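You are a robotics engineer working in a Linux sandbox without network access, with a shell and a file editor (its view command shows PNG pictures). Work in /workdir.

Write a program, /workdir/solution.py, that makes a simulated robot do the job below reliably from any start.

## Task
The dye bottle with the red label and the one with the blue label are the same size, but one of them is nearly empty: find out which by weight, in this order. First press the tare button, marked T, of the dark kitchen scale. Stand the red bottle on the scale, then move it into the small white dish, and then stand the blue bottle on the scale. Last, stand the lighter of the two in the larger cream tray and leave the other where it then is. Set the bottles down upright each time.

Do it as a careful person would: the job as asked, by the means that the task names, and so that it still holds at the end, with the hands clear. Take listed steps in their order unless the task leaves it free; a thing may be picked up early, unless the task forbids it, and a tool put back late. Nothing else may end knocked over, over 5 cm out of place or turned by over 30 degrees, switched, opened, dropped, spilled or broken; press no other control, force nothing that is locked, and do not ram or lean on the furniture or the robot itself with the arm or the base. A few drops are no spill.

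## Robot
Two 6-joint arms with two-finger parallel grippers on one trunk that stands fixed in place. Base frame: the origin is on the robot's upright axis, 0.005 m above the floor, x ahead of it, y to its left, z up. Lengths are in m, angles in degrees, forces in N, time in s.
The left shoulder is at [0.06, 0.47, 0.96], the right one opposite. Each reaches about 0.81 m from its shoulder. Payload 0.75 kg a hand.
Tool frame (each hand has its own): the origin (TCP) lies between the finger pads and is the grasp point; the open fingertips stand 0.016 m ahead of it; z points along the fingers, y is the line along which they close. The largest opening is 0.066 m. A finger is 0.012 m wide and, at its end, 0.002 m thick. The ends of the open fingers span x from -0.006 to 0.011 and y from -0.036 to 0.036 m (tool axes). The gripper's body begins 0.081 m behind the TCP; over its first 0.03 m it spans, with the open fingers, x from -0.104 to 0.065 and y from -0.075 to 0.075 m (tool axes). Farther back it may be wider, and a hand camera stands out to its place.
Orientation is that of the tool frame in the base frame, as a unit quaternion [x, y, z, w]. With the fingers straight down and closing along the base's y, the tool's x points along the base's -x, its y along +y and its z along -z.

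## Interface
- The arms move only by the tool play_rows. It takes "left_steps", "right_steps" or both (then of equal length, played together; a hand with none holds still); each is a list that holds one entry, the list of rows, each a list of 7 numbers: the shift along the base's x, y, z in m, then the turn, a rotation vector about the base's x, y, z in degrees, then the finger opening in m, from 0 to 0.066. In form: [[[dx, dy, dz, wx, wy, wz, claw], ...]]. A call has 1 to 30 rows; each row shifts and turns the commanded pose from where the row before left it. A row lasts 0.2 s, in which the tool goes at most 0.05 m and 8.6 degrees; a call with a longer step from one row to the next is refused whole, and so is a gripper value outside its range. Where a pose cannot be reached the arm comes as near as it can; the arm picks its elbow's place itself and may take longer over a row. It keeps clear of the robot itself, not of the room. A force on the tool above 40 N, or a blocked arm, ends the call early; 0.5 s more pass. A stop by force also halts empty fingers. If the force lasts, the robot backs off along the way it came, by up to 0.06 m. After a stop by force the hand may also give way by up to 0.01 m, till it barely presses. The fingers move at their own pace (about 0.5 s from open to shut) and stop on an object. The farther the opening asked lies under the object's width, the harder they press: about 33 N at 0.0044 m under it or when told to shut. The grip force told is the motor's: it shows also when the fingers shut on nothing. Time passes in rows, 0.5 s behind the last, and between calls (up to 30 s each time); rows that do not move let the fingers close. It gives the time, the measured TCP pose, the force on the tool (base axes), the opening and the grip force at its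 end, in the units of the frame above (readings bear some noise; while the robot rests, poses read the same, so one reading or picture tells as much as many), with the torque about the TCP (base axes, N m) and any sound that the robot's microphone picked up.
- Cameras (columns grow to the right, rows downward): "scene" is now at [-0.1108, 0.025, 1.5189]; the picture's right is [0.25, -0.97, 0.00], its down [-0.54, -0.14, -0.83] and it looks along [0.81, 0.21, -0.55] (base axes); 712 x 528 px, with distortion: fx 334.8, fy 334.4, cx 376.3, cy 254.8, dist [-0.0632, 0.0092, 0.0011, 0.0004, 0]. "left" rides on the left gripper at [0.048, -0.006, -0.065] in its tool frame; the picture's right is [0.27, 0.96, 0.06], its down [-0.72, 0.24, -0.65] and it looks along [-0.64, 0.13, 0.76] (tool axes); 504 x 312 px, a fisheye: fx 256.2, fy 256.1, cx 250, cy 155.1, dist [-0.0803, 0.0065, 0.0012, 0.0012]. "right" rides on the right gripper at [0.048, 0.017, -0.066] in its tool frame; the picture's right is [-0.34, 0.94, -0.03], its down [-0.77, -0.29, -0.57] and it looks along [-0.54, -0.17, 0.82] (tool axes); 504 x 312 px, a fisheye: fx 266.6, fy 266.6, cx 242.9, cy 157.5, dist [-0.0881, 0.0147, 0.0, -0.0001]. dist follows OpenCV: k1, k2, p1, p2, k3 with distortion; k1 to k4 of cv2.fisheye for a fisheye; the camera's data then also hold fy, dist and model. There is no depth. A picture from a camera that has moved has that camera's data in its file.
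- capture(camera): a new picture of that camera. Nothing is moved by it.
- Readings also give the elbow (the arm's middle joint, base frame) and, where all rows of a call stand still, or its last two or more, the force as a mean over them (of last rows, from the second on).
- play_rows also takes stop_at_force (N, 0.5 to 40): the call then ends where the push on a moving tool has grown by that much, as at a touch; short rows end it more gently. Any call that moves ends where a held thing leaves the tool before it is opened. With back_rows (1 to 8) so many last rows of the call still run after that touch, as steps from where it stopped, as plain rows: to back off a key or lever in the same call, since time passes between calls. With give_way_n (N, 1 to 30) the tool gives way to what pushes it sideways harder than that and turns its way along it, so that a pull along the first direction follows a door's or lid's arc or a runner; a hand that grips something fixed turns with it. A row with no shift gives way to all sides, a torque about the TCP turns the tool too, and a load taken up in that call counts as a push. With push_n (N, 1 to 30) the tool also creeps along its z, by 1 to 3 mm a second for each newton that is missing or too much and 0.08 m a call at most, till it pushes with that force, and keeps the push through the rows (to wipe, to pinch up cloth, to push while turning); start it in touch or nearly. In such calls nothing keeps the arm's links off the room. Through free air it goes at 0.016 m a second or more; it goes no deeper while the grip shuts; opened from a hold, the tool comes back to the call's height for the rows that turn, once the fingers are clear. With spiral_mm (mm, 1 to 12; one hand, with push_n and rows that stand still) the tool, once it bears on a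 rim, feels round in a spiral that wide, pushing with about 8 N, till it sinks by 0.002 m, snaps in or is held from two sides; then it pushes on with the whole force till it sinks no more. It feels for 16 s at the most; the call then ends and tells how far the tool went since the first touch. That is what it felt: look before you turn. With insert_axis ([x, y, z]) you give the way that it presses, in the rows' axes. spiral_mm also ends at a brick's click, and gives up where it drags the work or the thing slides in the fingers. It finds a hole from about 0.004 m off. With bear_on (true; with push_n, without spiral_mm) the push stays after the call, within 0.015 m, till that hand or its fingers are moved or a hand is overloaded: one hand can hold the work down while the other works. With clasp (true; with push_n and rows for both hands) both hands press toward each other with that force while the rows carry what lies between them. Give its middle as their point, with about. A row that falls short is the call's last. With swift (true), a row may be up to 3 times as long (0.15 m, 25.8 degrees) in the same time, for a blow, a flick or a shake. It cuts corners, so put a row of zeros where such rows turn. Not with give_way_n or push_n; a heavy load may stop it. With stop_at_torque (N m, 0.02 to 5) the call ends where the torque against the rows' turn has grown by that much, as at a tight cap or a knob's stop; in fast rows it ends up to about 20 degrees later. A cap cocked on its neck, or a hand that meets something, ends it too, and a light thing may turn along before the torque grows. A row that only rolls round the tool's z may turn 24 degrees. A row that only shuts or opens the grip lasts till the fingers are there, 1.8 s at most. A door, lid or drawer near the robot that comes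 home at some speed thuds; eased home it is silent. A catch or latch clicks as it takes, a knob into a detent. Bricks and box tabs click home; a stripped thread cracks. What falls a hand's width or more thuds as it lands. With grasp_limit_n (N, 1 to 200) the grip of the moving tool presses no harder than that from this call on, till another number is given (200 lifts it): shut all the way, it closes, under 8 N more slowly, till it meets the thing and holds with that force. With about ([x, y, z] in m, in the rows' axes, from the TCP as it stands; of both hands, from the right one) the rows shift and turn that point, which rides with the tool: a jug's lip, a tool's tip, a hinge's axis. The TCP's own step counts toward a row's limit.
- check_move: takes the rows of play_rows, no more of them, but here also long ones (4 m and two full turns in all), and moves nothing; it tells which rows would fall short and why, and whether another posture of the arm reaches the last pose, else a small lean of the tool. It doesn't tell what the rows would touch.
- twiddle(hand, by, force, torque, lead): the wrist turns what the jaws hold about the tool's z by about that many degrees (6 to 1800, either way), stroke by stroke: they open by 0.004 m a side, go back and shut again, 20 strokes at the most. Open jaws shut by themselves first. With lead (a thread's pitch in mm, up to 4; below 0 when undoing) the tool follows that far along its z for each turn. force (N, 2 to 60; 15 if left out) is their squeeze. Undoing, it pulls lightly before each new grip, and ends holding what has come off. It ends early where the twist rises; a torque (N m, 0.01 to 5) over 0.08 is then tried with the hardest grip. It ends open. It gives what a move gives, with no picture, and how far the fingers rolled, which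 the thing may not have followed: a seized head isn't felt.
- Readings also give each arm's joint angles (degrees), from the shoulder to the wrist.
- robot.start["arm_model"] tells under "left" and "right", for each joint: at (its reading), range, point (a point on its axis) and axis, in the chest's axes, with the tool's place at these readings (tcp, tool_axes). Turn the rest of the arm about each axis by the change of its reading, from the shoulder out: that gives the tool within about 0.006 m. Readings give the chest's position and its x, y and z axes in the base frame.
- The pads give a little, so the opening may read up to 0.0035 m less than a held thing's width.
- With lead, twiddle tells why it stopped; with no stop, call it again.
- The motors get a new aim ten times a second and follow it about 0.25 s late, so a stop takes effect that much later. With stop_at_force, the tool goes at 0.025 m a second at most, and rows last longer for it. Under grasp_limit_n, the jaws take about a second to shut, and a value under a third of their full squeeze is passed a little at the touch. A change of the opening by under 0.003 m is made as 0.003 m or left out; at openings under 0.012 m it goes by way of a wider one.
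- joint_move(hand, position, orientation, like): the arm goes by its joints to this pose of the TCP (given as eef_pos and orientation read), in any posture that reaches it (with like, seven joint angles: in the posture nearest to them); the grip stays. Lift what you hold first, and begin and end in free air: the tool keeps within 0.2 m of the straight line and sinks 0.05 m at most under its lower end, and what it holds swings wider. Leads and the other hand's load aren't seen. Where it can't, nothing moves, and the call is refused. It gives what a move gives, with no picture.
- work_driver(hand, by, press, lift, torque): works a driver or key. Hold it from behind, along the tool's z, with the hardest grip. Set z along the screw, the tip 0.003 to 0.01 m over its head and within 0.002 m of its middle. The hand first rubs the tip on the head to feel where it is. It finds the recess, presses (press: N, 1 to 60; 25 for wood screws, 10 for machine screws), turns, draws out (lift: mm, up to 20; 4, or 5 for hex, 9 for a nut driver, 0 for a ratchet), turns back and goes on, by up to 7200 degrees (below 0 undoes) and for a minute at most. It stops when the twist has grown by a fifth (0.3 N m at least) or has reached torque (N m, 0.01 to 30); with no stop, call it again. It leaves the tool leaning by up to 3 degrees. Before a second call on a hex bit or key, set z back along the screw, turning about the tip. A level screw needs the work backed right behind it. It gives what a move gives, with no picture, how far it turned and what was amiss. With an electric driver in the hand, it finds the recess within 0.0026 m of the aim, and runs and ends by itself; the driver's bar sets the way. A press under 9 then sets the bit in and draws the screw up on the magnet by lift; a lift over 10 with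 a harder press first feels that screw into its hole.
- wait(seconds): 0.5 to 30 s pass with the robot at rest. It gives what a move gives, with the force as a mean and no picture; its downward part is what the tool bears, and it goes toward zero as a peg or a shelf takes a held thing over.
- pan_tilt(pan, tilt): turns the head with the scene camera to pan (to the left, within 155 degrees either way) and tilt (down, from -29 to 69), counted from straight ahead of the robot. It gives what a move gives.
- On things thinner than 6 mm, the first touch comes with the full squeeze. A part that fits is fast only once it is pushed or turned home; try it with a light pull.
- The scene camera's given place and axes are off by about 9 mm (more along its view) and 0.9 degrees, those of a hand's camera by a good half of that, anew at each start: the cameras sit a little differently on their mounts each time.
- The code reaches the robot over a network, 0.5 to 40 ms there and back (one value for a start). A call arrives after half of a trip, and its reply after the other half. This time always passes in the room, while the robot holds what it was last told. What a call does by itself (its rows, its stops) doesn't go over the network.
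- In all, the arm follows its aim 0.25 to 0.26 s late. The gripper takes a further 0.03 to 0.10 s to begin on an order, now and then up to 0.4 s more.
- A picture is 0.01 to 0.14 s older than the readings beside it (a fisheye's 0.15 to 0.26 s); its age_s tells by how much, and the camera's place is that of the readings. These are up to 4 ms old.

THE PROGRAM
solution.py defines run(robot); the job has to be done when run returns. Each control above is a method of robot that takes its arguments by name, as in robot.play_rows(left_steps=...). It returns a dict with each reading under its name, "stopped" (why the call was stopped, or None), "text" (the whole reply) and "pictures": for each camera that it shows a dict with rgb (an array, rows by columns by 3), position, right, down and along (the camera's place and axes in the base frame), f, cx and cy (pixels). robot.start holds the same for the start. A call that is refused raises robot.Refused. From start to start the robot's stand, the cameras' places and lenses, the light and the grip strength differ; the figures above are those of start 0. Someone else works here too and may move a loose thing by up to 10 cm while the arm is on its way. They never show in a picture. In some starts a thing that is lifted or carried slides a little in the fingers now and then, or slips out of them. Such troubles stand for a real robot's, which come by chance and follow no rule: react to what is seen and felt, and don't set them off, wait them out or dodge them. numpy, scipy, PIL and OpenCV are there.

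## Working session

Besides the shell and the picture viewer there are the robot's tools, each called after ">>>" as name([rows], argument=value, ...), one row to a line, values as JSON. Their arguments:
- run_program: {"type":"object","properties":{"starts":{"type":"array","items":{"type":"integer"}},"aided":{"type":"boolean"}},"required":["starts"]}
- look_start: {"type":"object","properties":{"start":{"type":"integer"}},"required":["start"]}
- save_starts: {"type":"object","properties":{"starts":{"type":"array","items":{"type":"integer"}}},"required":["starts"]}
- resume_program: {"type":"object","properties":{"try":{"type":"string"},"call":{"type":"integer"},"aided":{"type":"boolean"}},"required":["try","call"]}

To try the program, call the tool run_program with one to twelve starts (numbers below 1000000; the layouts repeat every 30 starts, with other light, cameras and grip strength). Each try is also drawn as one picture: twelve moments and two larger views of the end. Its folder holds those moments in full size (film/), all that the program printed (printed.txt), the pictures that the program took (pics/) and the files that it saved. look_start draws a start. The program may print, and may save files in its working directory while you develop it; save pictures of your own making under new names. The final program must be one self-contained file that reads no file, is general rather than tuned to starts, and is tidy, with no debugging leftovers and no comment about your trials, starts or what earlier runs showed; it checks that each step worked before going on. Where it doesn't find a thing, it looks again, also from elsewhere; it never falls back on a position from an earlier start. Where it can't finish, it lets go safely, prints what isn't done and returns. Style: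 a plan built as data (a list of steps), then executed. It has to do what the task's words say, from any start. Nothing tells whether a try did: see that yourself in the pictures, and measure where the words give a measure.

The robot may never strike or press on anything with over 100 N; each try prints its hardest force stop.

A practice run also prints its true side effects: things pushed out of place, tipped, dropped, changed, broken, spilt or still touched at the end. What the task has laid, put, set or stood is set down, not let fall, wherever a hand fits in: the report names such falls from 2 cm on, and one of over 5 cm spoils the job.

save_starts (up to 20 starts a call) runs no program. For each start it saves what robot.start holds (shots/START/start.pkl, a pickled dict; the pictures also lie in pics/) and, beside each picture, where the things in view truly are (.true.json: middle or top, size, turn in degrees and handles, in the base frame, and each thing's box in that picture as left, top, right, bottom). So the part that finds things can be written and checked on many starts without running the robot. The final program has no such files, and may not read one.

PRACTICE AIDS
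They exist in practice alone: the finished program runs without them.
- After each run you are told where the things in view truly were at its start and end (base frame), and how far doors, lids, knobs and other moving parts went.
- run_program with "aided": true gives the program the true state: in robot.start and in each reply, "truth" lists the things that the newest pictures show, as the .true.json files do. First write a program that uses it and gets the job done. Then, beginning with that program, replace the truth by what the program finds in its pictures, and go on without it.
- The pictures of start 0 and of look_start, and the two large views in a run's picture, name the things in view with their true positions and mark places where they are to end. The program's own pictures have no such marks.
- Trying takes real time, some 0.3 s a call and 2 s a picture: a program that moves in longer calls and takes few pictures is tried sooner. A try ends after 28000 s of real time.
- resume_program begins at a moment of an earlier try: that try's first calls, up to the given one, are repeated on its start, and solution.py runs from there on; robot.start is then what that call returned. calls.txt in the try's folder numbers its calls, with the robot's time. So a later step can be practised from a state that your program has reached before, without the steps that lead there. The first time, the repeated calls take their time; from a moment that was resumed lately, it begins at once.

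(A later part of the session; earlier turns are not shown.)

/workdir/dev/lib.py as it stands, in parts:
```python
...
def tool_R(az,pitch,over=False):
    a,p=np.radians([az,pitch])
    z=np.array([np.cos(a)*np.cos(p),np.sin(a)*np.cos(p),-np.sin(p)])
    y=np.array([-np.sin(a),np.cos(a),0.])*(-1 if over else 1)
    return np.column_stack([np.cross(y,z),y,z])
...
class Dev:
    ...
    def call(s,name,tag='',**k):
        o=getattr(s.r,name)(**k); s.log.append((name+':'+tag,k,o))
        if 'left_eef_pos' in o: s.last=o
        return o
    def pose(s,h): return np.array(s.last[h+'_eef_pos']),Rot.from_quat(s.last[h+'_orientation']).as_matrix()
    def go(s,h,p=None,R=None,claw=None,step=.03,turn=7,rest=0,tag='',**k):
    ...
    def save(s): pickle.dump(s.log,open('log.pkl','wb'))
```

```bash
cd /workdir; ls runs/004_start0 runs/004_start0/pics; grep -v "^<class\|^{'stopped" runs/004_start0/printed.txt | cut -c1-260; head -8 runs/004_start0/calls.txt | cut -c1-200
```

```text
runs/004_start0:
calls.txt
film
film.png
log.pkl
pics
printed.txt
solution.py

runs/004_start0/pics:
000_left.json
000_left.png
000_right.json
000_right.png
000_scene.json
000_scene.png
002_left.json
002_left.png
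006_left.json
006_left.png
008_left.json
008_left.png
009_scene.json
009_scene.png
018_left.json
018_left.png
023_left.json
023_left.png
028_left.json
028_left.png
029_scene.json
029_scene.png
031_left.json
031_left.png
above left cmd [0.338 0.173 1.086] err [-2.1  4.3 -1.7] rot [0.3 0.7 0.3] F [-9.7, 12.4, -7.4] w 0.0 26.0 j [46.6, 9.3, 0.0, 73.5, 0.3, 98.0, -0.1] None
time_s: 2.4
left_eef_pos: [0.3359, 0.1773, 1.0843]
left_orientation: [0.395, 0.918, 0.0, -0.007]
left_wrist_force: [-9.7, 12.4, -7.4]
left_mean force: [-10.3, 11.36, -7.83]
left_torque: [0.33, 0.3, 0.05]
left_width: 0.0
left_grip_force: 26.0
left_joint angles: [46.6, 9.3, 0.0, 73.5, 0.3, 98.0, -0.1]
left_elbow: [0.1341, 0.3919, 1.246]
right_eef_pos: [0.3003, -0.47, 1.1569]
right_orientation: [0.001, 1.0, 0.001, -0.005]
right_wrist_force: [-1.2, 2.2, -2.0]
right_mean force: [-0.7, 1.17, -1.76]
right_torque: [-0.11, -0.32, -0.05]
right_width: 0.066
right_grip_force: 0.1
right_joint angles: [0.0, -19.3, 0.0, 91.0, 0.1, 108.9, 0.1]
right_elbow: [0.0169, -0.4701, 1.2629]
left joints allow a turn about the tool's z of: [170.0, -170.0]
chest position: [-0.0001, 0.0001, 0.9601]
chest axes: [[1.0, 0.0, 0.0], [0.0, 1.0, 0.0], [0.0, 0.0, 1.0]]
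head pan, tilt: [14.6, 33.6]
['stopped', 'text', 'time_s', 'left_eef_pos', 'left_orientation', 'left_wrist_force', 'left_mean force', 'left_torque', 'left_width', 'left_grip_force', 'left_joint angles', 'left_elbow', 'right_eef_pos', 'right_orientation', 'right_wrist_force', 'right_mean f
taken ['stopped', 'text', 'taken', 'truth', 'pictures']
zero left cmd [0.338 0.173 1.086] err [-2.1  4.3 -1.7] rot [0.3 0.7 0.3] F [-10.5, 11.5, -7.5] w 0.0 25.8 j [46.6, 9.3, 0.0, 73.5, 0.3, 98.0, -0.1] None
a2 left cmd [0.338 0.173 1.016] err [0.4 1.2 2.1] rot [-0.3  0.1  0.3] F [1.8, -3.1, 6.8] w 0.0 25.8 j [46.6, 9.3, 0.0, 86.2, 0.3, 84.4, -0.1] None
a3 left cmd [0.338 0.173 0.976] err [0.7 0.9 3.4] rot [-0.4  0.   0.1] F [1.7, -2.5, 6.5] w 0.0 26.0 j [46.6, 10.5, 0.0, 91.9, 0.3, 77.4, -0.3] None
dn left cmd [0.338 0.173 0.962] err [0.9 0.7 3.4] rot [-0.3  0.1  0.1] F [2.7, -3.2, 6.6] w 0.0 25.8 j [46.6, 11.2, 0.0, 93.8, 0.3, 74.9, -0.3] None
dn left cmd [0.338 0.173 0.959] err [0.4 0.9 4.3] rot [-0.4  0.   0.1] F [1.9, -3.6, 6.9] w 0.0 25.6 j [46.6, 11.2, 0.0, 94.2, 0.3, 74.4, -0.3] None
dn left cmd [0.338 0.173 0.956] err [0.1 1.3 4.3] rot [-0.4  0.   0.1] F [3.0, -2.0, 6.2] w 0.0 25.7 j [46.6, 11.2, 0.0, 94.8, 0.3, 73.9, -0.3] None
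dn left cmd [0.338 0.173 0.953] err [0.7 1.1 4.1] rot [-0.4  0.   0.1] F [2.2, -2.5, 6.0] w 0.0 25.8 j [46.6, 11.5, 0.0, 95.1, 0.3, 73.3, -0.3] None
dn left cmd [0.338 0.173 0.95 ] err [-0.3  1.8  3.8] rot [-0.2  0.2  0.1] F [2.0, -3.0, 5.9] w 0.0 25.5 j [46.6, 11.6, 0.0, 95.5, 0.3, 72.9, -0.3] None
dn left cmd [0.338 0.173 0.947] err [0.1 1.6 4.4] rot [-0.3  0.1  0.1] F [3.1, -2.0, 6.4] w 0.0 25.9 j [46.6, 11.7, 0.0, 95.8, 0.3, 72.3, -0.3] None
dn left cmd [0.338 0.173 0.944] err [0.3 1.2 4.6] rot [-0.4  0.   0.1] F [3.6, -2.5, 7.1] w 0.0 25.7 j [46.6, 11.9, 0.0, 96.2, 0.3, 71.7, -0.3] None
[{'name': 'kitchen scale tare button', 'centre': [0.338, 0.173, 0.924], 'handles': [[0.338, 0.173, 0.926]], 'moves': 'slides', 'axis': [0.0, 0.0, -1.0], 'now': -0.0, 'shut_open': [0.0, 0.002]}]
dn left cmd [0.338 0.173 0.941] err [0.1 1.3 3.9] rot [-0.3 -0.   0.1] F [3.6, -1.8, 7.7] w 0.0 25.9 j [46.6, 12.1, 0.0, 96.6, 0.3, 71.1, -0.3] None
dn left cmd [0.338 0.173 0.938] err [-0.1  1.5  4.1] rot [-0.3 -0.   0.1] F [3.1, -1.9, 7.3] w 0.0 25.7 j [46.6, 12.3, 0.0, 97.0, 0.3, 70.7, -0.3] None
dn left cmd [0.338 0.173 0.935] err [0.  1.5 5.1] rot [-0.3 -0.   0.1] F [2.1, -1.6, 9.1] w 0.0 26.0 j [46.6, 12.3, 0.0, 97.2, 0.3, 70.3, -0.3] None
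[{'name': 'kitchen scale tare button', 'centre': [0.338, 0.173, 0.923], 'handles': [[0.338, 0.173, 0.924]], 'moves': 'slides', 'axis': [0.0, 0.0, -1.0], 'now': 0.0016, 'shut_open': [0.0, 0.002]}]
dn left cmd [0.338 0.173 0.932] err [0.1 1.5 7.6] rot [-0.4 -0.1  0.1] F [6.3, -4.2, 17.2] w 0.0 25.6 j [46.6, 12.3, 0.0, 97.3, 0.2, 70.1, -0.3] None
dn left cmd [0.338 0.173 0.929] err [ 0.1  1.7 10.6] rot [-0.6 -0.2  0.1] F [5.0, -3.7, 21.9] w 0.0 26.1 j [46.6, 12.1, 0.0, 97.6, 0.2, 69.7, -0.3] None
dn left cmd [0.338 0.173 0.926] err [ 0.1  1.7 13.6] rot [-0.8 -0.4  0.1] F [2.5, -1.6, 23.8] w 0.0 25.5 j [46.6, 11.9, 0.0, 97.9, 0.2, 69.3, -0.3] None
dn left cmd [0.338 0.173 0.923] err [ 0.2  1.7 16.6] rot [-1.  -0.7  0.1] F [2.1, 0.2, 29.5] w 0.0 25.6 j [46.6, 11.8, 0.0, 98.1, 0.2, 69.0, -0.3] None
[{'name': 'kitchen scale tare button', 'centre': [0.338, 0.173, 0.922], 'handles': [[0.338, 0.173, 0.924]], 'moves': 'slides', 'axis': [0.0, 0.0, -1.0], 'now': 0.002, 'shut_open': [0.0, 0.002]}]
a2 left cmd [0.338 0.173 1.016] err [  0.3   1.1 -12.3] rot [ 1.2  1.6 -0. ] F [-2.0, 1.0, -9.2] w 0.0 25.5 j [46.6, 11.0, 0.0, 86.6, 0.3, 84.4, -0.3] None
1 2.4 s play_rows
2 2.4 s capture
3 3.5 s play_rows
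4 5.0 s play_rows
5 5.0 s capture
6 6.4 s play_rows
7 6.4 s capture
8 6.4 s capture
```

View /workdir/runs/004_start0/film.png

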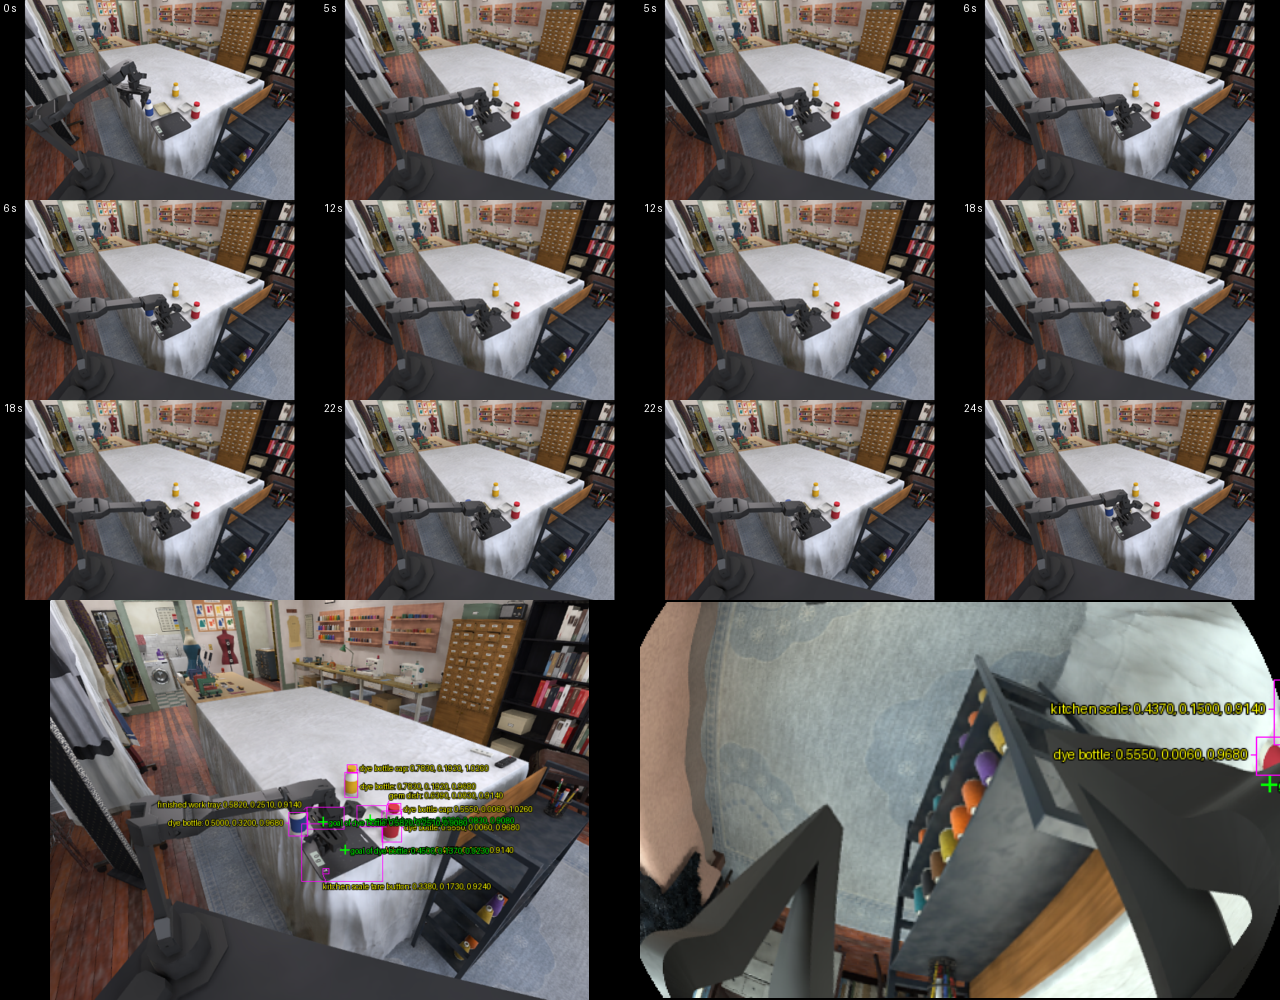

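```bash
cd /workdir; cat > dev/mont.py <<'E'
import sys,cv2,numpy as np
def mont(ims,cols,out='/workdir/dev/m.png'):
    h=max(i.shape[0] for i in ims);w=max(i.shape[1] for i in ims)
    ims=[cv2.copyMakeBorder(i if i.ndim==3 else cv2.cvtColor(i,cv2.COLOR_GRAY2BGR),0,h-i.shape[0],0,w-i.shape[1],0) for i in ims]
    while len(ims)%cols: ims.append(np.zeros_like(ims[0]))
    cv2.imwrite(out,np.vstack([np.hstack(ims[i:i+cols]) for i in range(0,len(ims),cols)]))
if __name__=='__main__':
    ims=[]
    for f in sys.argv[2:]:
        i=cv2.imread(f); cv2.putText(i,f.split('/')[-1][:-4],(3,14),0,.5,(0,255,0),1); ims.append(i)
    mont(ims,int(sys.argv[1]))
E
P=runs/004_start0/pics; python3 dev/mont.py 3 $P/002_left.png $P/006_left.png $P/008_left.png $P/018_left.png $P/028_left.png $P/031_left.png
```

```text
(no output)
```

View /workdir/dev/m.png

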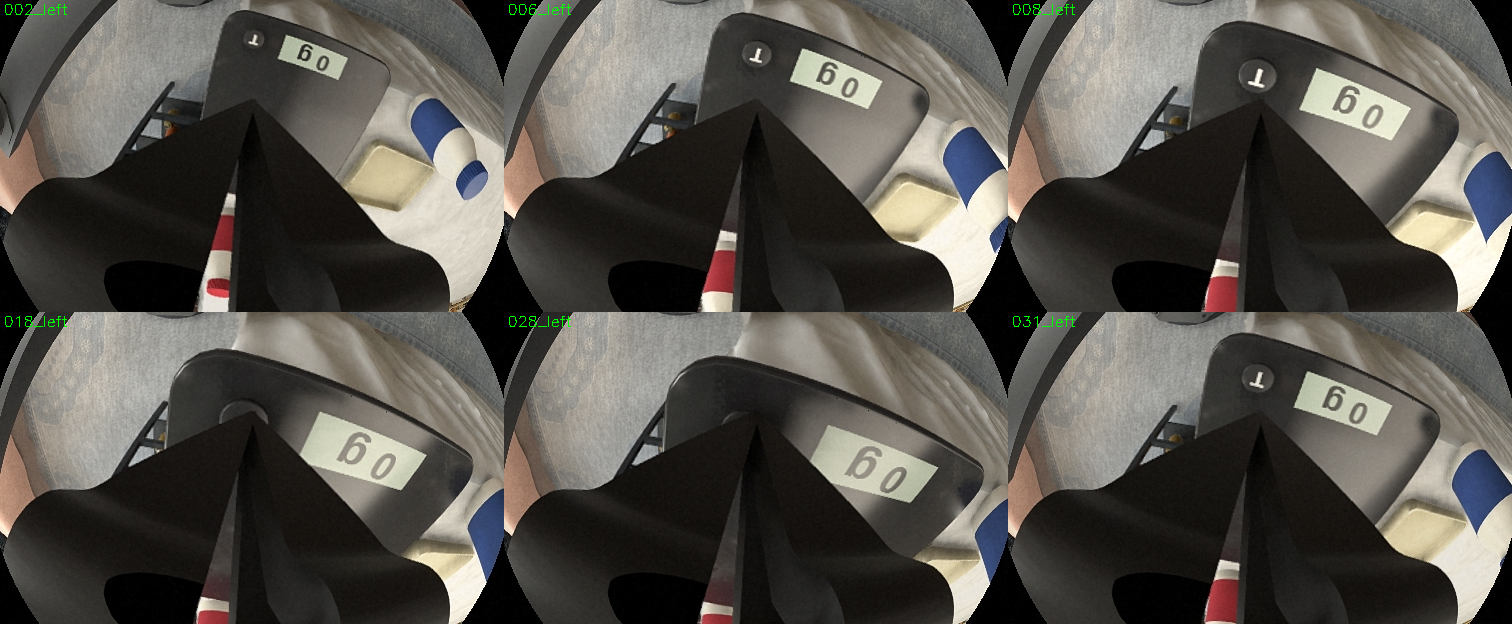

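```bash
cd /workdir; cat > dev/e2.py <<'E'
def run(robot):
    d=Dev(robot)
    try:
        T=robot.start['truth']
        top=lambda n:np.array([t['top'] for t in T if t['name']==n and 'top' in t][0])
        caps=[np.array(t['centre']) for t in T if t['name']=='dye bottle cap']
        dish,tray,pan=top('gem dish'),top('finished work tray'),top('kitchen scale pan')
        red=min(caps,key=lambda c:np.linalg.norm((c-dish)[:2])); blue=min(caps,key=lambda c:np.linalg.norm((c-tray)[:2]))
        h='left' if pan[1]>0 else 'right'; sg=1 if h=='left' else -1
        S=np.array([.06,.47*sg]); 
        az=lambda p:np.degrees(np.arctan2(p[1]-S[1],p[0]-S[0]))
        def snap(tag,cams=None):
            for c in cams or (h,'scene'): o=d.call('capture',tag,camera=c)
            p,R=d.pose(h)
            cs=[t for t in o['truth'] if t['name']=='dye bottle cap']; bs=[t for t in o['truth'] if t['name']=='dye bottle']
            c=min(cs,key=lambda t:np.linalg.norm(t['centre']-p)); b=min(bs,key=lambda t:np.linalg.norm(t['centre']-p))
            print('   SNAP',tag,'cap-tcp',(c['centre']-p)*1000,'body-cap',(np.array(b['centre'])-c['centre'])*1000,b['tilt'],b['centre'])
        def servo(p,R,tag,n=2):
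            d.go(h,p,R,tag=tag)
            for i in range(n):
                e=p-d.pose(h)[0]
                if np.linalg.norm(e)<.002: break
                d.go(h,d.cmd[h][0]+e,tag=tag+'+')
        def move(src,dst,pitch):
            RR=lambda p:tool_R(az(p)+DA,pitch,True)
            d.go(h,np.r_[d.cmd[h][0][:2],src[2]+.07]);
            Z=RR(src)[:,2]; H=np.r_[Z[:2]/np.linalg.norm(Z[:2]),0]
            d.go(h,src-H*.05+[0,0,.07],RR(src),tag='pre'); snap('pre')
            servo(src-H*.04,RR(src),'pre2',1); snap('pre2',[h])
            servo(src+[0,0,-.003],RR(src),'at'); snap('at',[h])
            d.go(h,claw=0,rest=3,tag='shut'); snap('shut',[h])
            d.go(h,src+[0,0,.06],step=.015,tag='lift'); snap('lift',[h])
            g=dst+[0,0,.118]
            d.go(h,g+[0,0,.045],RR(g),step=.02,tag='over'); snap('over')
            for i in range(6):
                d.go(h,g+[0,0,.018-.005*i],step=.005,tag='dn')
            snap('down')
            d.go(h,claw=.066,rest=2,tag='open'); snap('open',[h])
            d.go(h,g+[0,0,.06],step=.02,tag='up'); snap('up')
            return dst+[0,0,.121]
        p,R=d.cmd[h]
        DA=12*sg
        d.go(h,None,tool_R(az(p),90),tag='rad')
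        d.go(h,None,tool_R(az(p)-sg*90,90),tag='roll')
        d.go(h,None,tool_R(az(p)-sg*168,90),tag='roll')
        far=np.linalg.norm(red[:2]-S)>.5
        c=move(red,pan,28 if far else 70)
        c=move(c,dish,28 if far else 35)
        c=move(blue,pan,45)
    finally: d.save()
E
cat dev/lib.py dev/e2.py > solution.py
```

```text
(no output)
```

>>> run_program(starts=[0,1], aided=true)

```text
start 0: the program ran to its end; ended at 73 s after 94 calls; force stops 0; side effects: none; picture: runs/005_start0/film.png
truly, at the start (base frame, m): kitchen scale tare button middle [0.338, 0.173, 0.924], slid to -0.0 (shut 0.0, open 0.002); dye bottle middle [0.555, 0.006, 0.968], turned 119.0 degrees; kitchen scale pan top [0.45, 0.137, 0.923], turned -136.0 degrees; gem dish top [0.639, 0.083, 0.908], turned 144.0 degrees; dye bottle middle [0.5, 0.32, 0.968], turned 151.0 degrees; finished work tray top [0.582, 0.251, 0.908], turned 133.0 degrees; dye bottle cap middle [0.5, 0.32, 1.026], turned 151.0 degrees; kitchen scale middle [0.437, 0.15, 0.914], turned -136.0 degrees; finished work tray middle [0.582, 0.251, 0.914], turned 133.0 degrees; dye bottle cap middle [0.555, 0.006, 1.026], turned 119.0 degrees
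truly, at the end (base frame, m): kitchen scale tare button middle [0.338, 0.173, 0.924], slid to -0.0 (shut 0.0, open 0.002); dye bottle middle [0.641, 0.085, 0.972], turned 130.0 degrees; kitchen scale pan top [0.45, 0.137, 0.923], turned -136.0 degrees; gem dish top [0.639, 0.083, 0.908], turned 144.0 degrees; dye bottle middle [0.449, 0.138, 0.986], turned 129.0 degrees; finished work tray top [0.582, 0.251, 0.908], turned 133.0 degrees; dye bottle cap middle [0.449, 0.138, 1.044], turned 129.0 degrees; kitchen scale middle [0.437, 0.15, 0.914], turned -136.0 degrees; dye bottle cap middle [0.641, 0.085, 1.03], turned 130.0 degrees; finished work tray middle [0.582, 0.251, 0.914], turned 133.0 degrees; gem dish middle [0.639, 0.083, 0.914], turned 144.0 degrees; dye bottle cap middle [0.783, 0.192, 1.026], turned 139.0 degrees; dye bottle middle [0.783, 0.192, 0.968], turned 139.0 degrees
truly, parts that move: kitchen scale tare button slides from 0 (shut) to 2 (open) mm: -0 at the start, -0 to -0 on the way, -0 at the end
ne
at+ left cmd [0.503  0.3168 1.026 ] err [-0.4  2.9 -2.2] rot [0.6 1.1 0.5] F [1.2, 1.5, 0.1] w 0.0657 0.0 j [24.1, -2.0, 0.0, 110.2, -24.3, 31.6, -146.4] None
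   SNAP at cap-tcp [-2.6  0.3  2.2] body-cap [  0.   0. -58.] 0 [0.5, 0.32, 0.968]
shut left cmd [0.503  0.3168 1.026 ] err [-0.6  3.  -2.4] rot [0.5 1.2 0.4] F [-2.5, 1.4, -0.3] w 0.0339 33.1 j [24.1, -2.0, 0.0, 110.2, -24.2, 31.7, -146.4] None
   SNAP shut cap-tcp [-2.4  0.2  2.4] body-cap [  0.   0. -58.] 0 [0.5, 0.32, 0.968]
lift left cmd [0.5   0.32  1.086] err [  0.2   0.2 -20.8] rot [1.4 3.5 0.6] F [0.1, 0.4, -12.8] w 0.0339 33.0 j [24.1, -3.3, 0.0, 102.6, -18.6, 42.4, -153.2] None
   SNAP lift cap-tcp [-2.2 -0.2  1.8] body-cap [ -3.   1. -57.] 2 [0.495, 0.321, 1.01]
over left cmd [0.45  0.137 1.086] err [-1.   3.5 -5.8] rot [1.3 1.6 0.5] F [-10.5, 11.9, -9.0] w 0.0339 33.5 j [44.9, 3.9, 0.0, 91.7, -17.1, 44.1, -155.4] None
   SNAP over cap-tcp [-3.   0.5  1.8] body-cap [  0.   1. -58.] 1 [0.446, 0.142, 1.024]
dn left cmd [0.45  0.137 1.059] err [-0.7  1.6  0.5] rot [1.  1.3 0.5] F [2.5, -1.5, 5.5] w 0.0339 32.9 j [45.0, 4.5, 0.0, 95.1, -18.7, 39.8, -153.2] None
dn left cmd [0.45  0.137 1.054] err [-0.9  1.6  0.2] rot [1.  1.2 0.6] F [2.2, -1.9, 6.8] w 0.0339 32.9 j [45.0, 4.6, 0.0, 96.0, -19.1, 38.8, -152.6] None
dn left cmd [0.45  0.137 1.049] err [-0.8  1.3 -0.1] rot [1.  1.3 0.5] F [1.6, -2.5, 6.1] w 0.0339 33.5 j [45.0, 4.8, 0.0, 96.7, -19.4, 37.9, -152.3] None
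dn left cmd [0.45  0.137 1.044] err [-0.6  1.2 -0.5] rot [1.  1.3 0.3] F [1.6, -2.3, 5.2] w 0.0339 33.5 j [45.0, 5.1, 0.0, 97.4, -19.8, 37.0, -151.7] None
dn left cmd [0.45  0.137 1.039] err [-0.4  0.7  2.8] rot [0.9 1.  0.4] F [1.9, -2.3, 8.6] w 0.0339 32.8 j [45.0, 5.1, 0.0, 97.9, -20.3, 36.2, -151.3] None
dn left cmd [0.45  0.137 1.034] err [1.1 0.  7.5] rot [0.4 0.2 0.2] F [5.1, -5.6, 13.4] w 0.0338 32.6 j [45.0, 5.1, 0.0, 98.3, -21.1, 35.0, -150.7] None
   SNAP down cap-tcp [-2.1  1.   2.5] body-cap [  0.   0. -58.] 0 [0.449, 0.138, 0.986]
open left cmd [0.45  0.137 1.034] err [ 0.8 -0.2  7.2] rot [0.4 0.3 0.2] F [-2.0, 1.8, -1.3] w 0.0658 0.1 j [45.0, 5.1, 0.0, 98.4, -21.0, 35.0, -150.6] None
   SNAP open cap-tcp [-1.8  1.2  2.8] body-cap [  0.   0. -58.] 0 [0.449, 0.138, 0.986]
up left cmd [0.45  0.137 1.101] err [  1.2  -0.6 -19.9] rot [2.2 2.3 0.3] F [-0.2, 1.3, -10.2] w 0.0658 0.0 j [45.0, 5.1, 0.0, 89.4, -16.6, 46.0, -156.3] None
   SNAP up cap-tcp [ -2.2   1.6 -37.1] body-cap [  0.   0. -58.] 0 [0.449, 0.138, 0.986]

start 1: the program ran to its end; ended at 67 s after 93 calls; force stops 0; side effects: none; picture: runs/005_start1/film.png
truly, at the start (base frame, m): kitchen scale tare button middle [0.315, -0.188, 0.933], slid to -0.0 (shut 0.0, open 0.002); dye bottle middle [0.328, -0.448, 0.977], turned 93.0 degrees; kitchen scale pan top [0.371, -0.291, 0.932], turned -179.0 degrees; gem dish top [0.417, -0.479, 0.917], turned 99.0 degrees; dye bottle middle [0.54, -0.226, 0.977], turned 89.0 degrees; finished work tray top [0.542, -0.348, 0.917], turned 96.0 degrees; dye bottle cap middle [0.328, -0.448, 1.035], turned 93.0 degrees; kitchen scale middle [0.371, -0.273, 0.923], turned -179.0 degrees; dye bottle cap middle [0.54, -0.226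, 1.035], turned 89.0 degrees; gem dish middle [0.417, -0.479, 0.923], turned 99.0 degrees; finished work tray middle [0.542, -0.348, 0.923], turned 96.0 degrees; dye bottle cap middle [0.604, -0.527, 1.035], turned 83.0 degrees; dye bottle middle [0.604, -0.527, 0.977], turned 83.0 degrees
truly, at the end (base frame, m): kitchen scale tare button middle [0.315, -0.188, 0.933], slid to -0.0 (shut 0.0, open 0.002); dye bottle middle [0.411, -0.475, 0.981], turned 90.0 degrees; kitchen scale pan top [0.371, -0.291, 0.932], turned -179.0 degrees; dye bottle middle [0.371, -0.291, 0.995], turned 92.0 degrees; finished work tray top [0.542, -0.348, 0.917], turned 96.0 degrees; dye bottle cap middle [0.371, -0.291, 1.053], turned 92.0 degrees; kitchen scale middle [0.371, -0.273, 0.923], turned -179.0 degrees; dye bottle cap middle [0.411, -0.475, 1.039], turned 90.0 degrees; finished work tray middle [0.542, -0.348, 0.923], turned 96.0 degrees; gem dish middle [0.417, -0.479, 0.923], turned 99.0 degrees; dye bottle cap middle [0.604, -0.527, 1.035], turned 83.0 degrees; dye bottle middle [0.604, -0.527, 0.977], turned 83.0 degrees
truly, parts that move: kitchen scale tare button slides from 0 (shut) to 2 (open) mm: -0 at the start, -0 to -0 on the way, -0 at the end
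.0658 0.0 j [31.3, 10.7, 0.0, 92.2, -20.0, 36.7, -151.8] None
   SNAP at cap-tcp [-1.  -0.3  3. ] body-cap [  0.   0. -58.] 0 [0.54, -0.226, 0.977]
shut right cmd [ 0.5445 -0.2233  1.0366] err [-2.8 -2.3 -5.1] rot [-1.   1.4 -0.5] F [-8.1, -5.6, -0.6] w 0.0334 28.1 j [31.2, 10.8, 0.0, 92.0, -20.0, 36.7, -151.8] None
   SNAP shut cap-tcp [-3.7  4.6  4.5] body-cap [  1.  -3. -58.] 2 [0.539, -0.224, 0.978]
lift right cmd [ 0.54  -0.226  1.095] err [  2.    0.  -27.8] rot [-2.2  3.3 -0.7] F [-2.0, -1.8, -11.8] w 0.0334 28.9 j [31.3, 10.8, 0.0, 84.2, -16.8, 46.4, -156.1] None
   SNAP lift cap-tcp [-3.   4.   4.8] body-cap [ -1.  -4. -58.] 4 [0.538, -0.226, 1.014]
over right cmd [ 0.371 -0.291  1.095] err [ 2.5  2.4 -5.8] rot [-1.2  2.1 -0.5] F [11.5, 6.3, 3.3] w 0.0334 28.0 j [37.6, -23.9, 0.0, 118.2, -19.3, 46.5, -151.7] None
   SNAP over cap-tcp [-1.5  1.6  4.8] body-cap [  1.  -3. -58.] 2 [0.373, -0.29, 1.036]
dn right cmd [ 0.371 -0.291  1.068] err [-0.5  0.7 -2.7] rot [-1.1  2.  -0.3] F [5.8, 6.3, 5.0] w 0.0334 27.8 j [37.7, -24.1, 0.0, 123.0, -21.0, 42.1, -149.4] None
dn right cmd [ 0.371 -0.291  1.063] err [-0.6 -0.3 -2.1] rot [-1.   1.7 -0.6] F [5.4, 2.0, 4.8] w 0.0334 28.1 j [37.7, -24.1, 0.0, 124.0, -21.8, 41.0, -148.3] None
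dn right cmd [ 0.371 -0.291  1.058] err [-1.  -0.1 -0.9] rot [-1.   1.7 -0.5] F [4.7, 2.5, 4.9] w 0.0334 27.7 j [37.8, -24.1, 0.0, 124.7, -22.2, 40.3, -147.7] None
dn right cmd [ 0.371 -0.291  1.053] err [-1.4  0.6  0.7] rot [-0.6  1.4 -0.4] F [1.4, 2.5, 5.1] w 0.0334 27.7 j [37.9, -24.1, 0.0, 125.5, -22.5, 39.2, -147.3] None
dn right cmd [ 0.371 -0.291  1.048] err [-1.1  0.3  2. ] rot [-0.7  1.3 -0.6] F [0.2, 1.1, 5.6] w 0.0334 27.9 j [37.9, -24.0, 0.0, 126.3, -23.1, 38.3, -146.6] None
dn right cmd [ 0.371 -0.291  1.043] err [-0.1  0.4  5.9] rot [-0.4  0.6 -0.4] F [4.9, 4.5, 12.4] w 0.0334 27.9 j [37.9, -24.0, 0.0, 126.8, -24.0, 37.2, -145.8] None
   SNAP down cap-tcp [-1.9  2.6  5.1] body-cap [  1.  -2. -58.] 2 [0.37, -0.29, 0.996]
open right cmd [ 0.371 -0.291  1.043] err [-1.5 -0.4  2.4] rot [-0.5  0.9 -0.6] F [2.3, 2.7, 7.0] w 0.066 0.0 j [37.9, -24.0, 0.0, 127.3, -24.1, 37.1, -145.4] None
   SNAP open cap-tcp [1.5 0.4 7.6] body-cap [  0.   0. -58.] 0 [0.371, -0.291, 0.995]
up right cmd [ 0.371 -0.291  1.11 ] err [ -0.6   0.2 -12.3] rot [-1.6  2.3 -0.5] F [1.2, 1.2, -9.8] w 0.066 0.1 j [37.9, -24.5, 0.0, 116.9, -19.0, 48.7, -152.4] None
   SNAP up cap-tcp [  0.6  -0.2 -44.7] body-cap [  0.   0. -58.] 0 [0.371, -0.291, 0.995]
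```

```bash
cd /workdir; for s in 0 1; do grep "SNAP \(at\|shut\|lift\|over\|down\|open\)" runs/005_start$s/printed.txt | head -12| cut -c8-110; done; python3 - <<'E'
import pickle,cv2,sys
sys.path.insert(0,'dev')
from mont import mont
L=pickle.load(open('runs/005_start0/log.pkl','rb'))
ims=[]
for n,k,o in L:
    if n.startswith('capture') and k['camera']!='scene' and n.split(':')[1] in('pre','pre2','shut','over','down','up'):
        i=o['pictures'][k['camera']]['rgb'][:,:,::-1].copy(); cv2.putText(i,n[8:],(3,14),0,.5,(0,255,0),1); ims.append(i)
mont(ims[:6]+ims[9:12]+ims[14:16]+ims[17:],3)
E
```

```text
 at cap-tcp [0.2 1.1 3.1] body-cap [  0.   0. -58.] 0 [0.555, 0.006, 0.968]
 shut cap-tcp [-1.1  0.4  4. ] body-cap [  1.   1. -58.] 1 [0.556, 0.007, 0.969]
 lift cap-tcp [-0.8  0.6  3.1] body-cap [ -1.   2. -58.] 3 [0.555, 0.008, 0.998]
 over cap-tcp [-0.7  0.   4.5] body-cap [  1.   2. -58.] 2 [0.453, 0.137, 1.018]
 down cap-tcp [0.1 0.2 5.1] body-cap [  2.   0. -58.] 2 [0.452, 0.138, 0.987]
 open cap-tcp [4.1 0.3 4.2] body-cap [  0.   0. -58.] 0 [0.454, 0.138, 0.986]
 at cap-tcp [4.  2.3 3.2] body-cap [  0.   0. -58.] 0 [0.454, 0.138, 0.986]
 shut cap-tcp [ 2.5 -1.4  3. ] body-cap [  0.   1. -58.] 1 [0.453, 0.135, 0.986]
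 lift cap-tcp [ 2.4 -1.4  3.1] body-cap [ -1.   3. -58.] 3 [0.452, 0.138, 1.028]
 over cap-tcp [ 1.6 -0.4  2.5] body-cap [  0.   1. -58.] 1 [0.638, 0.084, 1.005]
 down cap-tcp [ 1.3 -0.9  2.5] body-cap [  0.   1. -58.] 1 [0.641, 0.084, 0.972]
 open cap-tcp [1.3 1.  2.3] body-cap [  0.   0. -58.] 0 [0.641, 0.085, 0.972]
 at cap-tcp [-1.3 -0.1  2.8] body-cap [  0.   0. -58.] 0 [0.328, -0.448, 0.977]
 shut cap-tcp [-3.6 -1.3  2.5] body-cap [  0.  -2. -58.] 2 [0.327, -0.451, 0.978]
 lift cap-tcp [-3.  -2.   2.9] body-cap [ -1.  -2. -58.] 3 [0.323, -0.452, 1.033]
 over cap-tcp [-0.9 -2.2  1.9] body-cap [  0.  -2. -58.] 2 [0.365, -0.299, 1.036]
 down cap-tcp [-1.2 -1.2  2. ] body-cap [  0.  -2. -58.] 2 [0.37, -0.294, 0.996]
 open cap-tcp [ 0.3 -5.3  5.8] body-cap [  0.   0. -58.] 0 [0.37, -0.297, 0.995]
 at cap-tcp [-1.9 -7.1  2.6] body-cap [  0.   0. -58.] 0 [0.37, -0.297, 0.995]
 shut cap-tcp [-6.4  2.5  2.7] body-cap [  1.  -1. -58.] 1 [0.368, -0.289, 0.995]
 lift cap-tcp [-4.9  0.9  3.8] body-cap [ -1.  -2. -58.] 2 [0.365, -0.293, 1.047]
 over cap-tcp [-6.1  5.2  3.7] body-cap [  1.  -1. -58.] 1 [0.409, -0.473, 1.029]
 down cap-tcp [-5.5  7.   2.9] body-cap [  0.  -1. -58.] 1 [0.411, -0.474, 0.981]
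 open cap-tcp [-4.6  5.1  6. ] body-cap [  0.   0. -58.] 0 [0.411, -0.475, 0.981]
```

View /workdir/dev/m.png

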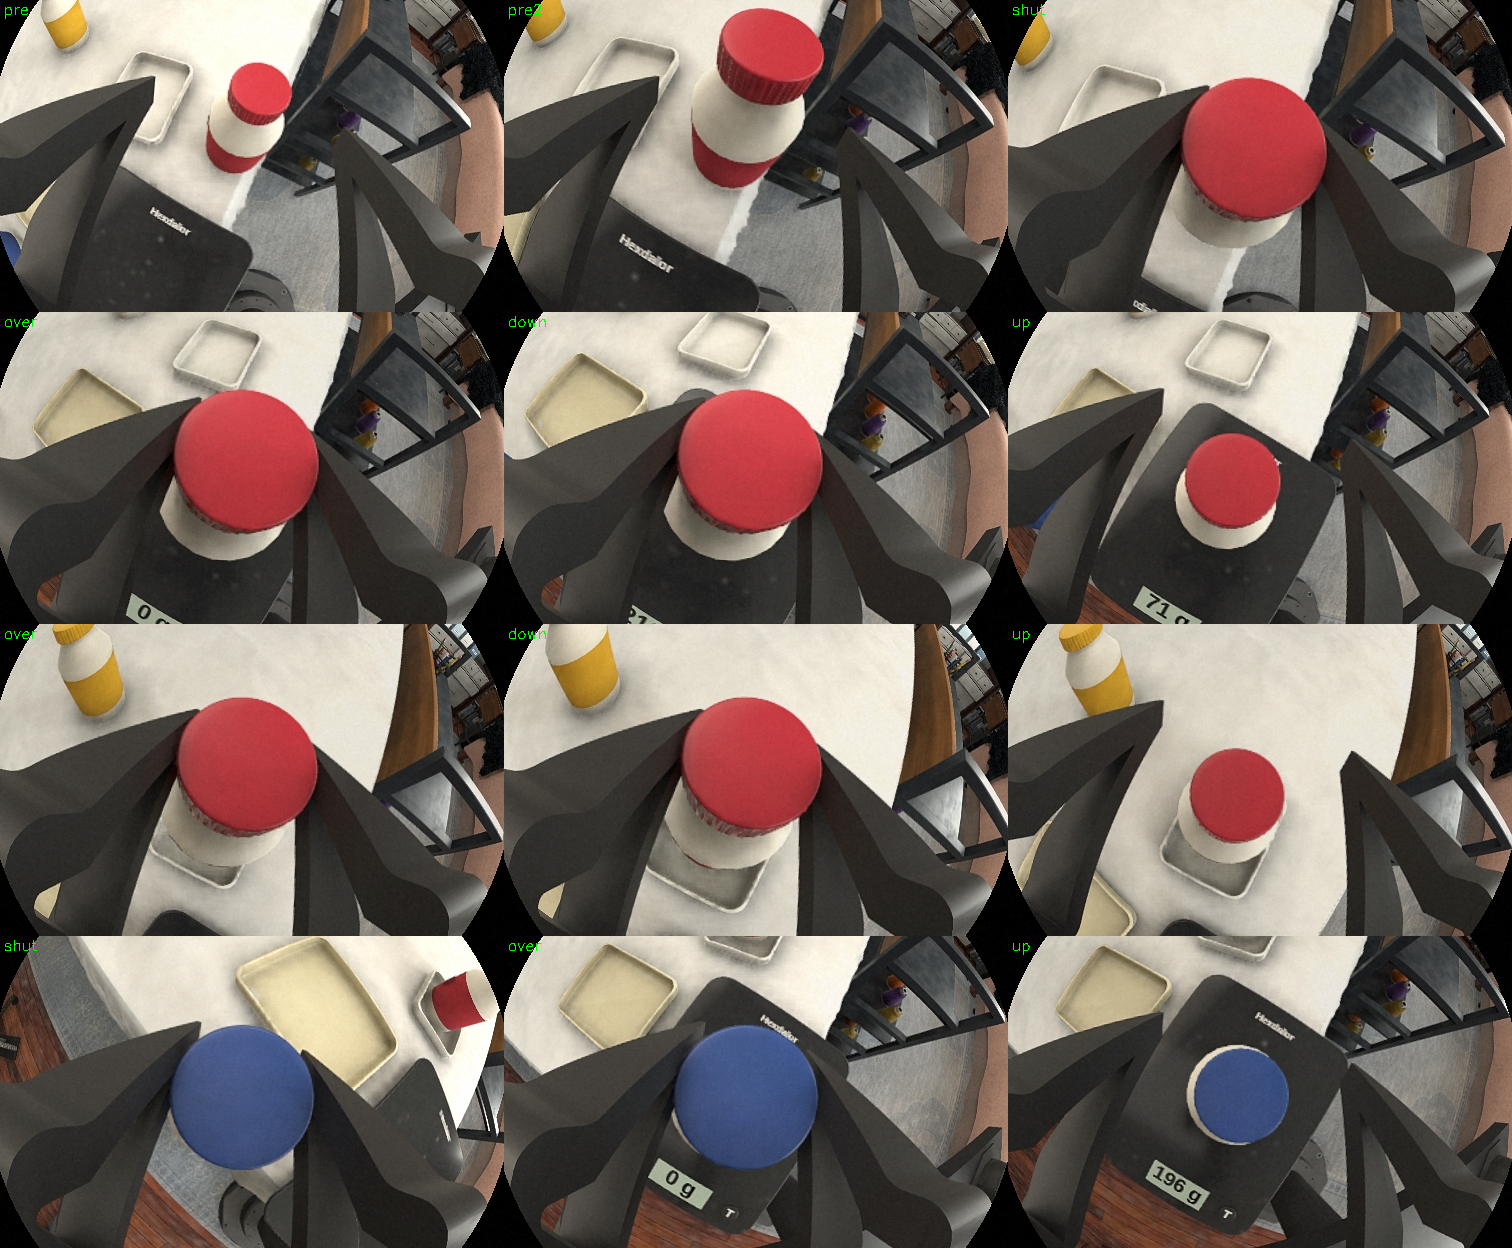

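```bash
cd /workdir; cat > dev/kin.py <<'E'
import numpy as np
from scipy.spatial.transform import Rotation as Rot
UP,FORE,HAND=0.3059,0.3,0.2
def ik(h,p,R):
    S=np.array([.06,.47 if h=='left' else -.47,.96]); w=p-HAND*R[:,2]-S
    a=np.arctan2(w[1],w[0]); r=np.hypot(w[0],w[1]); d=np.linalg.norm(w)
    e=np.arccos(np.clip((d*d-UP**2-FORE**2)/(2*UP*FORE),-1,1))
    s=np.arctan2(r,w[2])-np.arctan2(FORE*np.sin(e),UP+FORE*np.cos(e))
    F=Rot.from_euler('ZY',[a,s+e]).as_matrix()
    return np.degrees(np.r_[a,s,e,Rot.from_matrix(F.T@R).as_euler('ZYZ')])
E
python3 - <<'E'
import pickle,cv2,sys
sys.path.insert(0,'dev')
from mont import mont
from lib import *
from kin import *
ims=[]
for s,h in ((0,'left'),(1,'right')):
  L=pickle.load(open(f'runs/005_start{s}/log.pkl','rb'))
  o=L[0][2]; p=np.array(o[h+'_eef_pos']); R=Rot.from_quat(o[h+'_orientation']).as_matrix(); qp=None; rows=[]
  print(ik(h,p,R),o[h+'_joint angles'])
  for n,k,o in L:
    if n in('capture:over','capture:up') and k['camera']=='scene':
        i=o['pictures'][k['camera']]['rgb'][:,:,::-1]; i=(i[170:400,230:500] if s==0 else i[80:310,170:440]); i=cv2.resize(i,None,fx=1.5,fy=1.5,interpolation=cv2.INTER_CUBIC); ims.append(i)
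    if n.startswith('play'):
        for r in k[h+'_steps'][0]: p=p+r[:3]; R=Rot.from_rotvec(r[3:6],degrees=True).as_matrix()@R
        q=ik(h,np.array(o[h+'_eef_pos']),Rot.from_quat(o[h+'_orientation']).as_matrix()); c=ik(h,p,R)
        if qp is not None and 'dn' not in n and 'open' not in n: rows.append((q-qp,(c-q+180)%360-180))
        qp=q
  print(q,o if 0 else '')
  rows=np.array(rows)
  for j in range(6):
    for sg in(1,-1):
        e=rows[rows[:,0,j]*sg>.3,1,j]; print(s,j,sg,len(e),np.percentile(e,[10,50,90]).round(2),end='   ')
    print()
mont(ims,4)
E
```

```text
[-36.6814   3.0664  70.4284   0.0735 106.9863 -36.6602] [36.6, -8.1, 0.0, 81.6, 0.0, 107.1, 36.6]
[-45.0318  16.3578  78.1716  16.5283  46.1237 156.2503] 
0 0 1 8 [0.07 0.15 0.24]   0 0 -1 4 [-0.14 -0.11  0.07]   
0 1 1 14 [-0.26  0.14  0.54]   0 1 -1 8 [-2.11 -1.86 -1.7 ]   
0 2 1 9 [0.98 1.22 1.58]   0 2 -1 19 [-0.33  0.11  0.45]   
0 3 1 10 [0.73 2.96 7.25]   0 3 -1 18 [-0.13  0.87  3.59]   
0 4 1 17 [-1.97 -1.54 -1.23]   0 4 -1 10 [-2.09 -1.78 -1.49]   
0 5 1 19 [-3.46 -0.89  0.24]   0 5 -1 10 [-7.16 -3.06 -0.75]   
[ 35.5832  -1.927   67.8562   0.0592 114.7368  35.6076] [35.6, -13.1, 0.0, 79.1, 0.1, 114.8, 35.6]
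[  37.8625  -13.2719  105.6113  -18.9852   48.9104 -152.4062] 
1 0 1 5 [-0.43 -0.22 -0.05]   1 0 -1 8 [-0.76 -0.61 -0.23]   
1 1 1 12 [-0.06  0.09  0.38]   1 1 -1 8 [-1.83 -1.3  -0.75]   
1 2 1 11 [0.97 1.18 1.52]   1 2 -1 16 [-0.26 -0.08 -0.01]   
1 3 1 14 [-1.    0.22  0.57]   1 3 -1 10 [-1.63 -0.4   0.11]   
1 4 1 12 [-1.64 -1.49 -1.15]   1 4 -1 13 [-2.49 -2.2  -1.54]   
1 5 1 10 [-0.09  0.11  1.44]   1 5 -1 17 [-0.7  -0.5   0.76]   
```

View /workdir/dev/m.png

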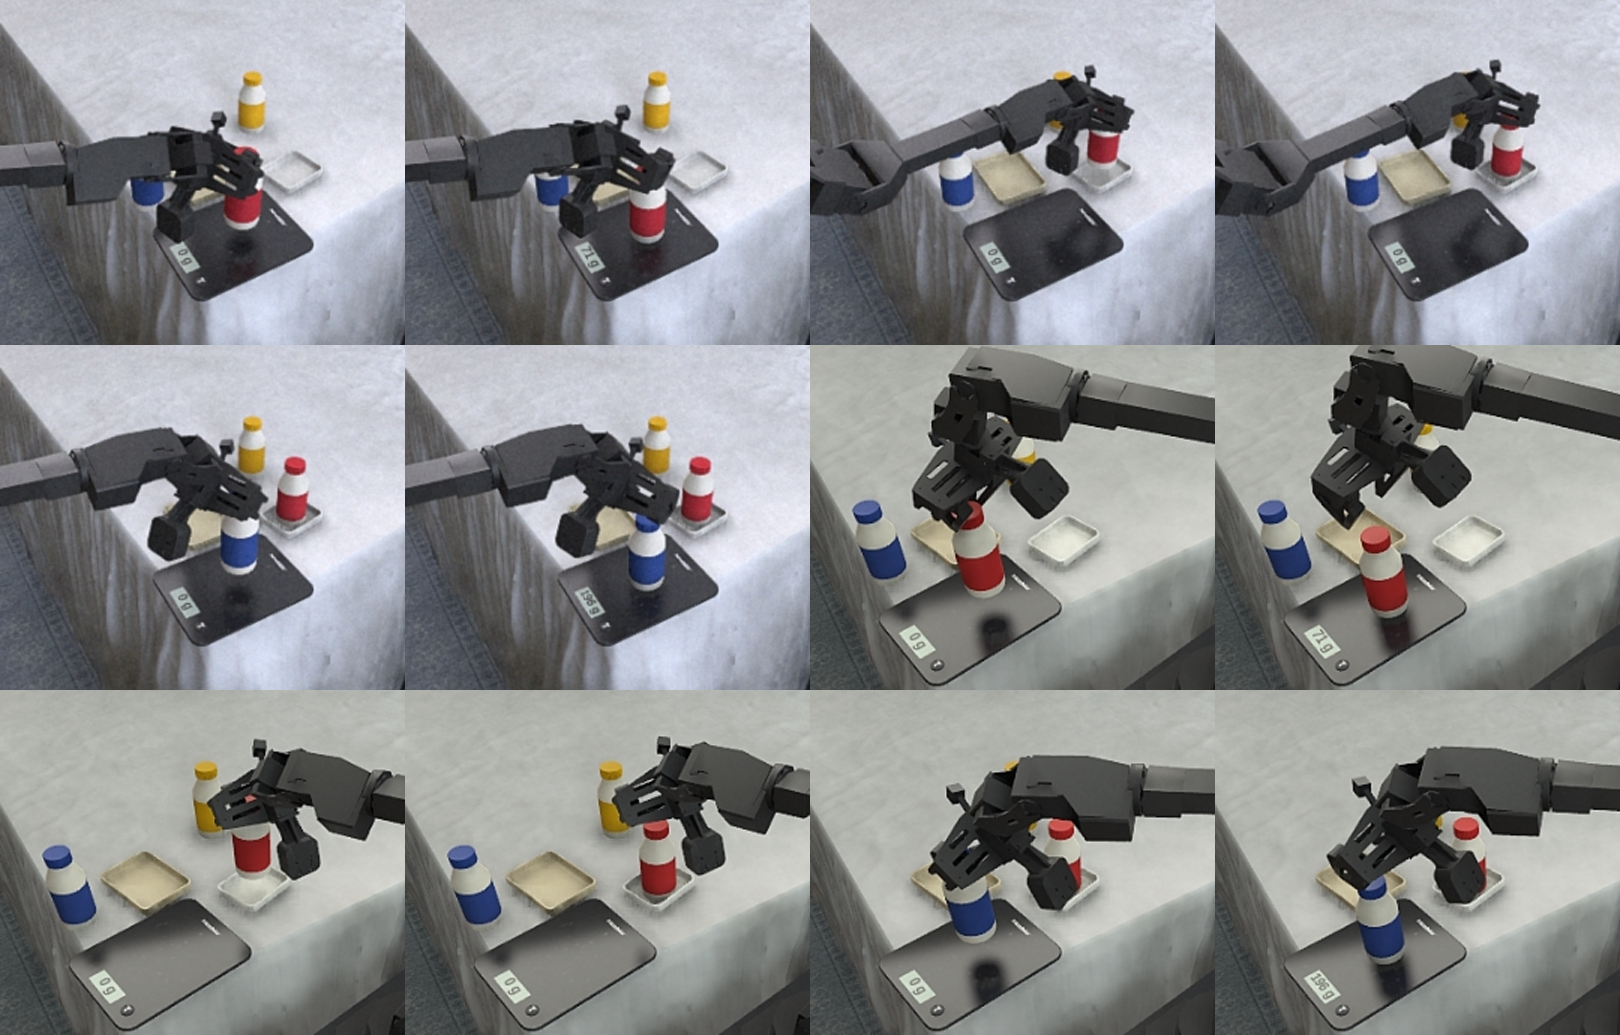

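```bash
cd /workdir; fc-list 2>/dev/null | head; find / -name "*.ttf" 2>/dev/null | head; python3 -c "import PIL;print(PIL.__version__)"; python3 -c "import matplotlib" ; cat > dev/e3.py <<'E'
def run(robot):
    d=Dev(robot)
    try:
        T=robot.start['truth']
        top=lambda n:np.array([t['top'] for t in T if t['name']==n and 'top' in t][0])
        dish,tray,pan=top('gem dish'),top('finished work tray'),top('kitchen scale pan')
        btn=np.array([t['centre'] for t in T if 'button' in t['name']][0])
        def snap(tag,*cams):
            for c in cams: d.call('capture',tag,camera=c)
        S=np.array([.06,.47]); az=lambda p:np.degrees(np.arctan2(p[1]-S[1],p[0]-S[0]))
        d.go('right',[.33,-.2,1.2],tool_R(45,90))
        d.go('left',[.33,.2,1.2],tool_R(-45,90))
        for a in (90,168):
            d.go('right',None,tool_R(45+a,90)); d.go('left',None,tool_R(-45-a,90))
        d.go('left',[.33,.12,1.13],tool_R(0,90,True),rest=1)
        d.go('right',[.33,-.13,1.22],tool_R(80,-25,True),rest=2); snap('side','right','scene')
        d.go('left',None,tool_R(90,90,True),rest=2); snap('front','right','scene')
        d.go('right',[.38,-.35,1.2],tool_R(10,60,True),rest=1); snap('rack','right')
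        d.go('right',[.5,-.25,1.2],tool_R(10,60,True),rest=1); snap('rack','right')
        d.go('right',[.3,-.47,1.2],tool_R(-12,60,True),rest=1); snap('rack','right')
        h='left'
        for tag,p,pitch,da in (('scale',pan+[-.03,.03,.19],60,12),('scale',pan+[-.03,.03,.12],60,50),('disp',btn+[0,.03,.07],70,30),('up',pan+[0,0,.24],50,12),('tray',tray+[-.03,0,.2],45,12),('dish',dish+[-.05,.04,.2],30,12),('dish',dish+[-.02,.03,.16],30,12),('up',pan+[0,0,.24],40,12),('up',pan+[-.02,.02,.12],80,30)):
            d.go(h,p,tool_R(az(p)+da,pitch,True),rest=1); snap(tag,h)
        p=pan+[-.035,.035,0]
        d.go(h,p+[0,0,.03],claw=.04,rest=2); snap('dig',h)
        for i in range(14):
            d.go(h,p+[0,0,.018-.0011*i],rest=4,tag='push'); snap('dig',h)
        d.go(h,p+[0,0,.1],rest=2); snap('dig',h)
    finally: d.save()
E
cat dev/lib.py dev/e3.py > solution.py
```

```text
12.3.0Traceback (most recent call last):
  File "<string>", line 1, in <module>
    import matplotlib
ModuleNotFoundError: No module named 'matplotlib'
```

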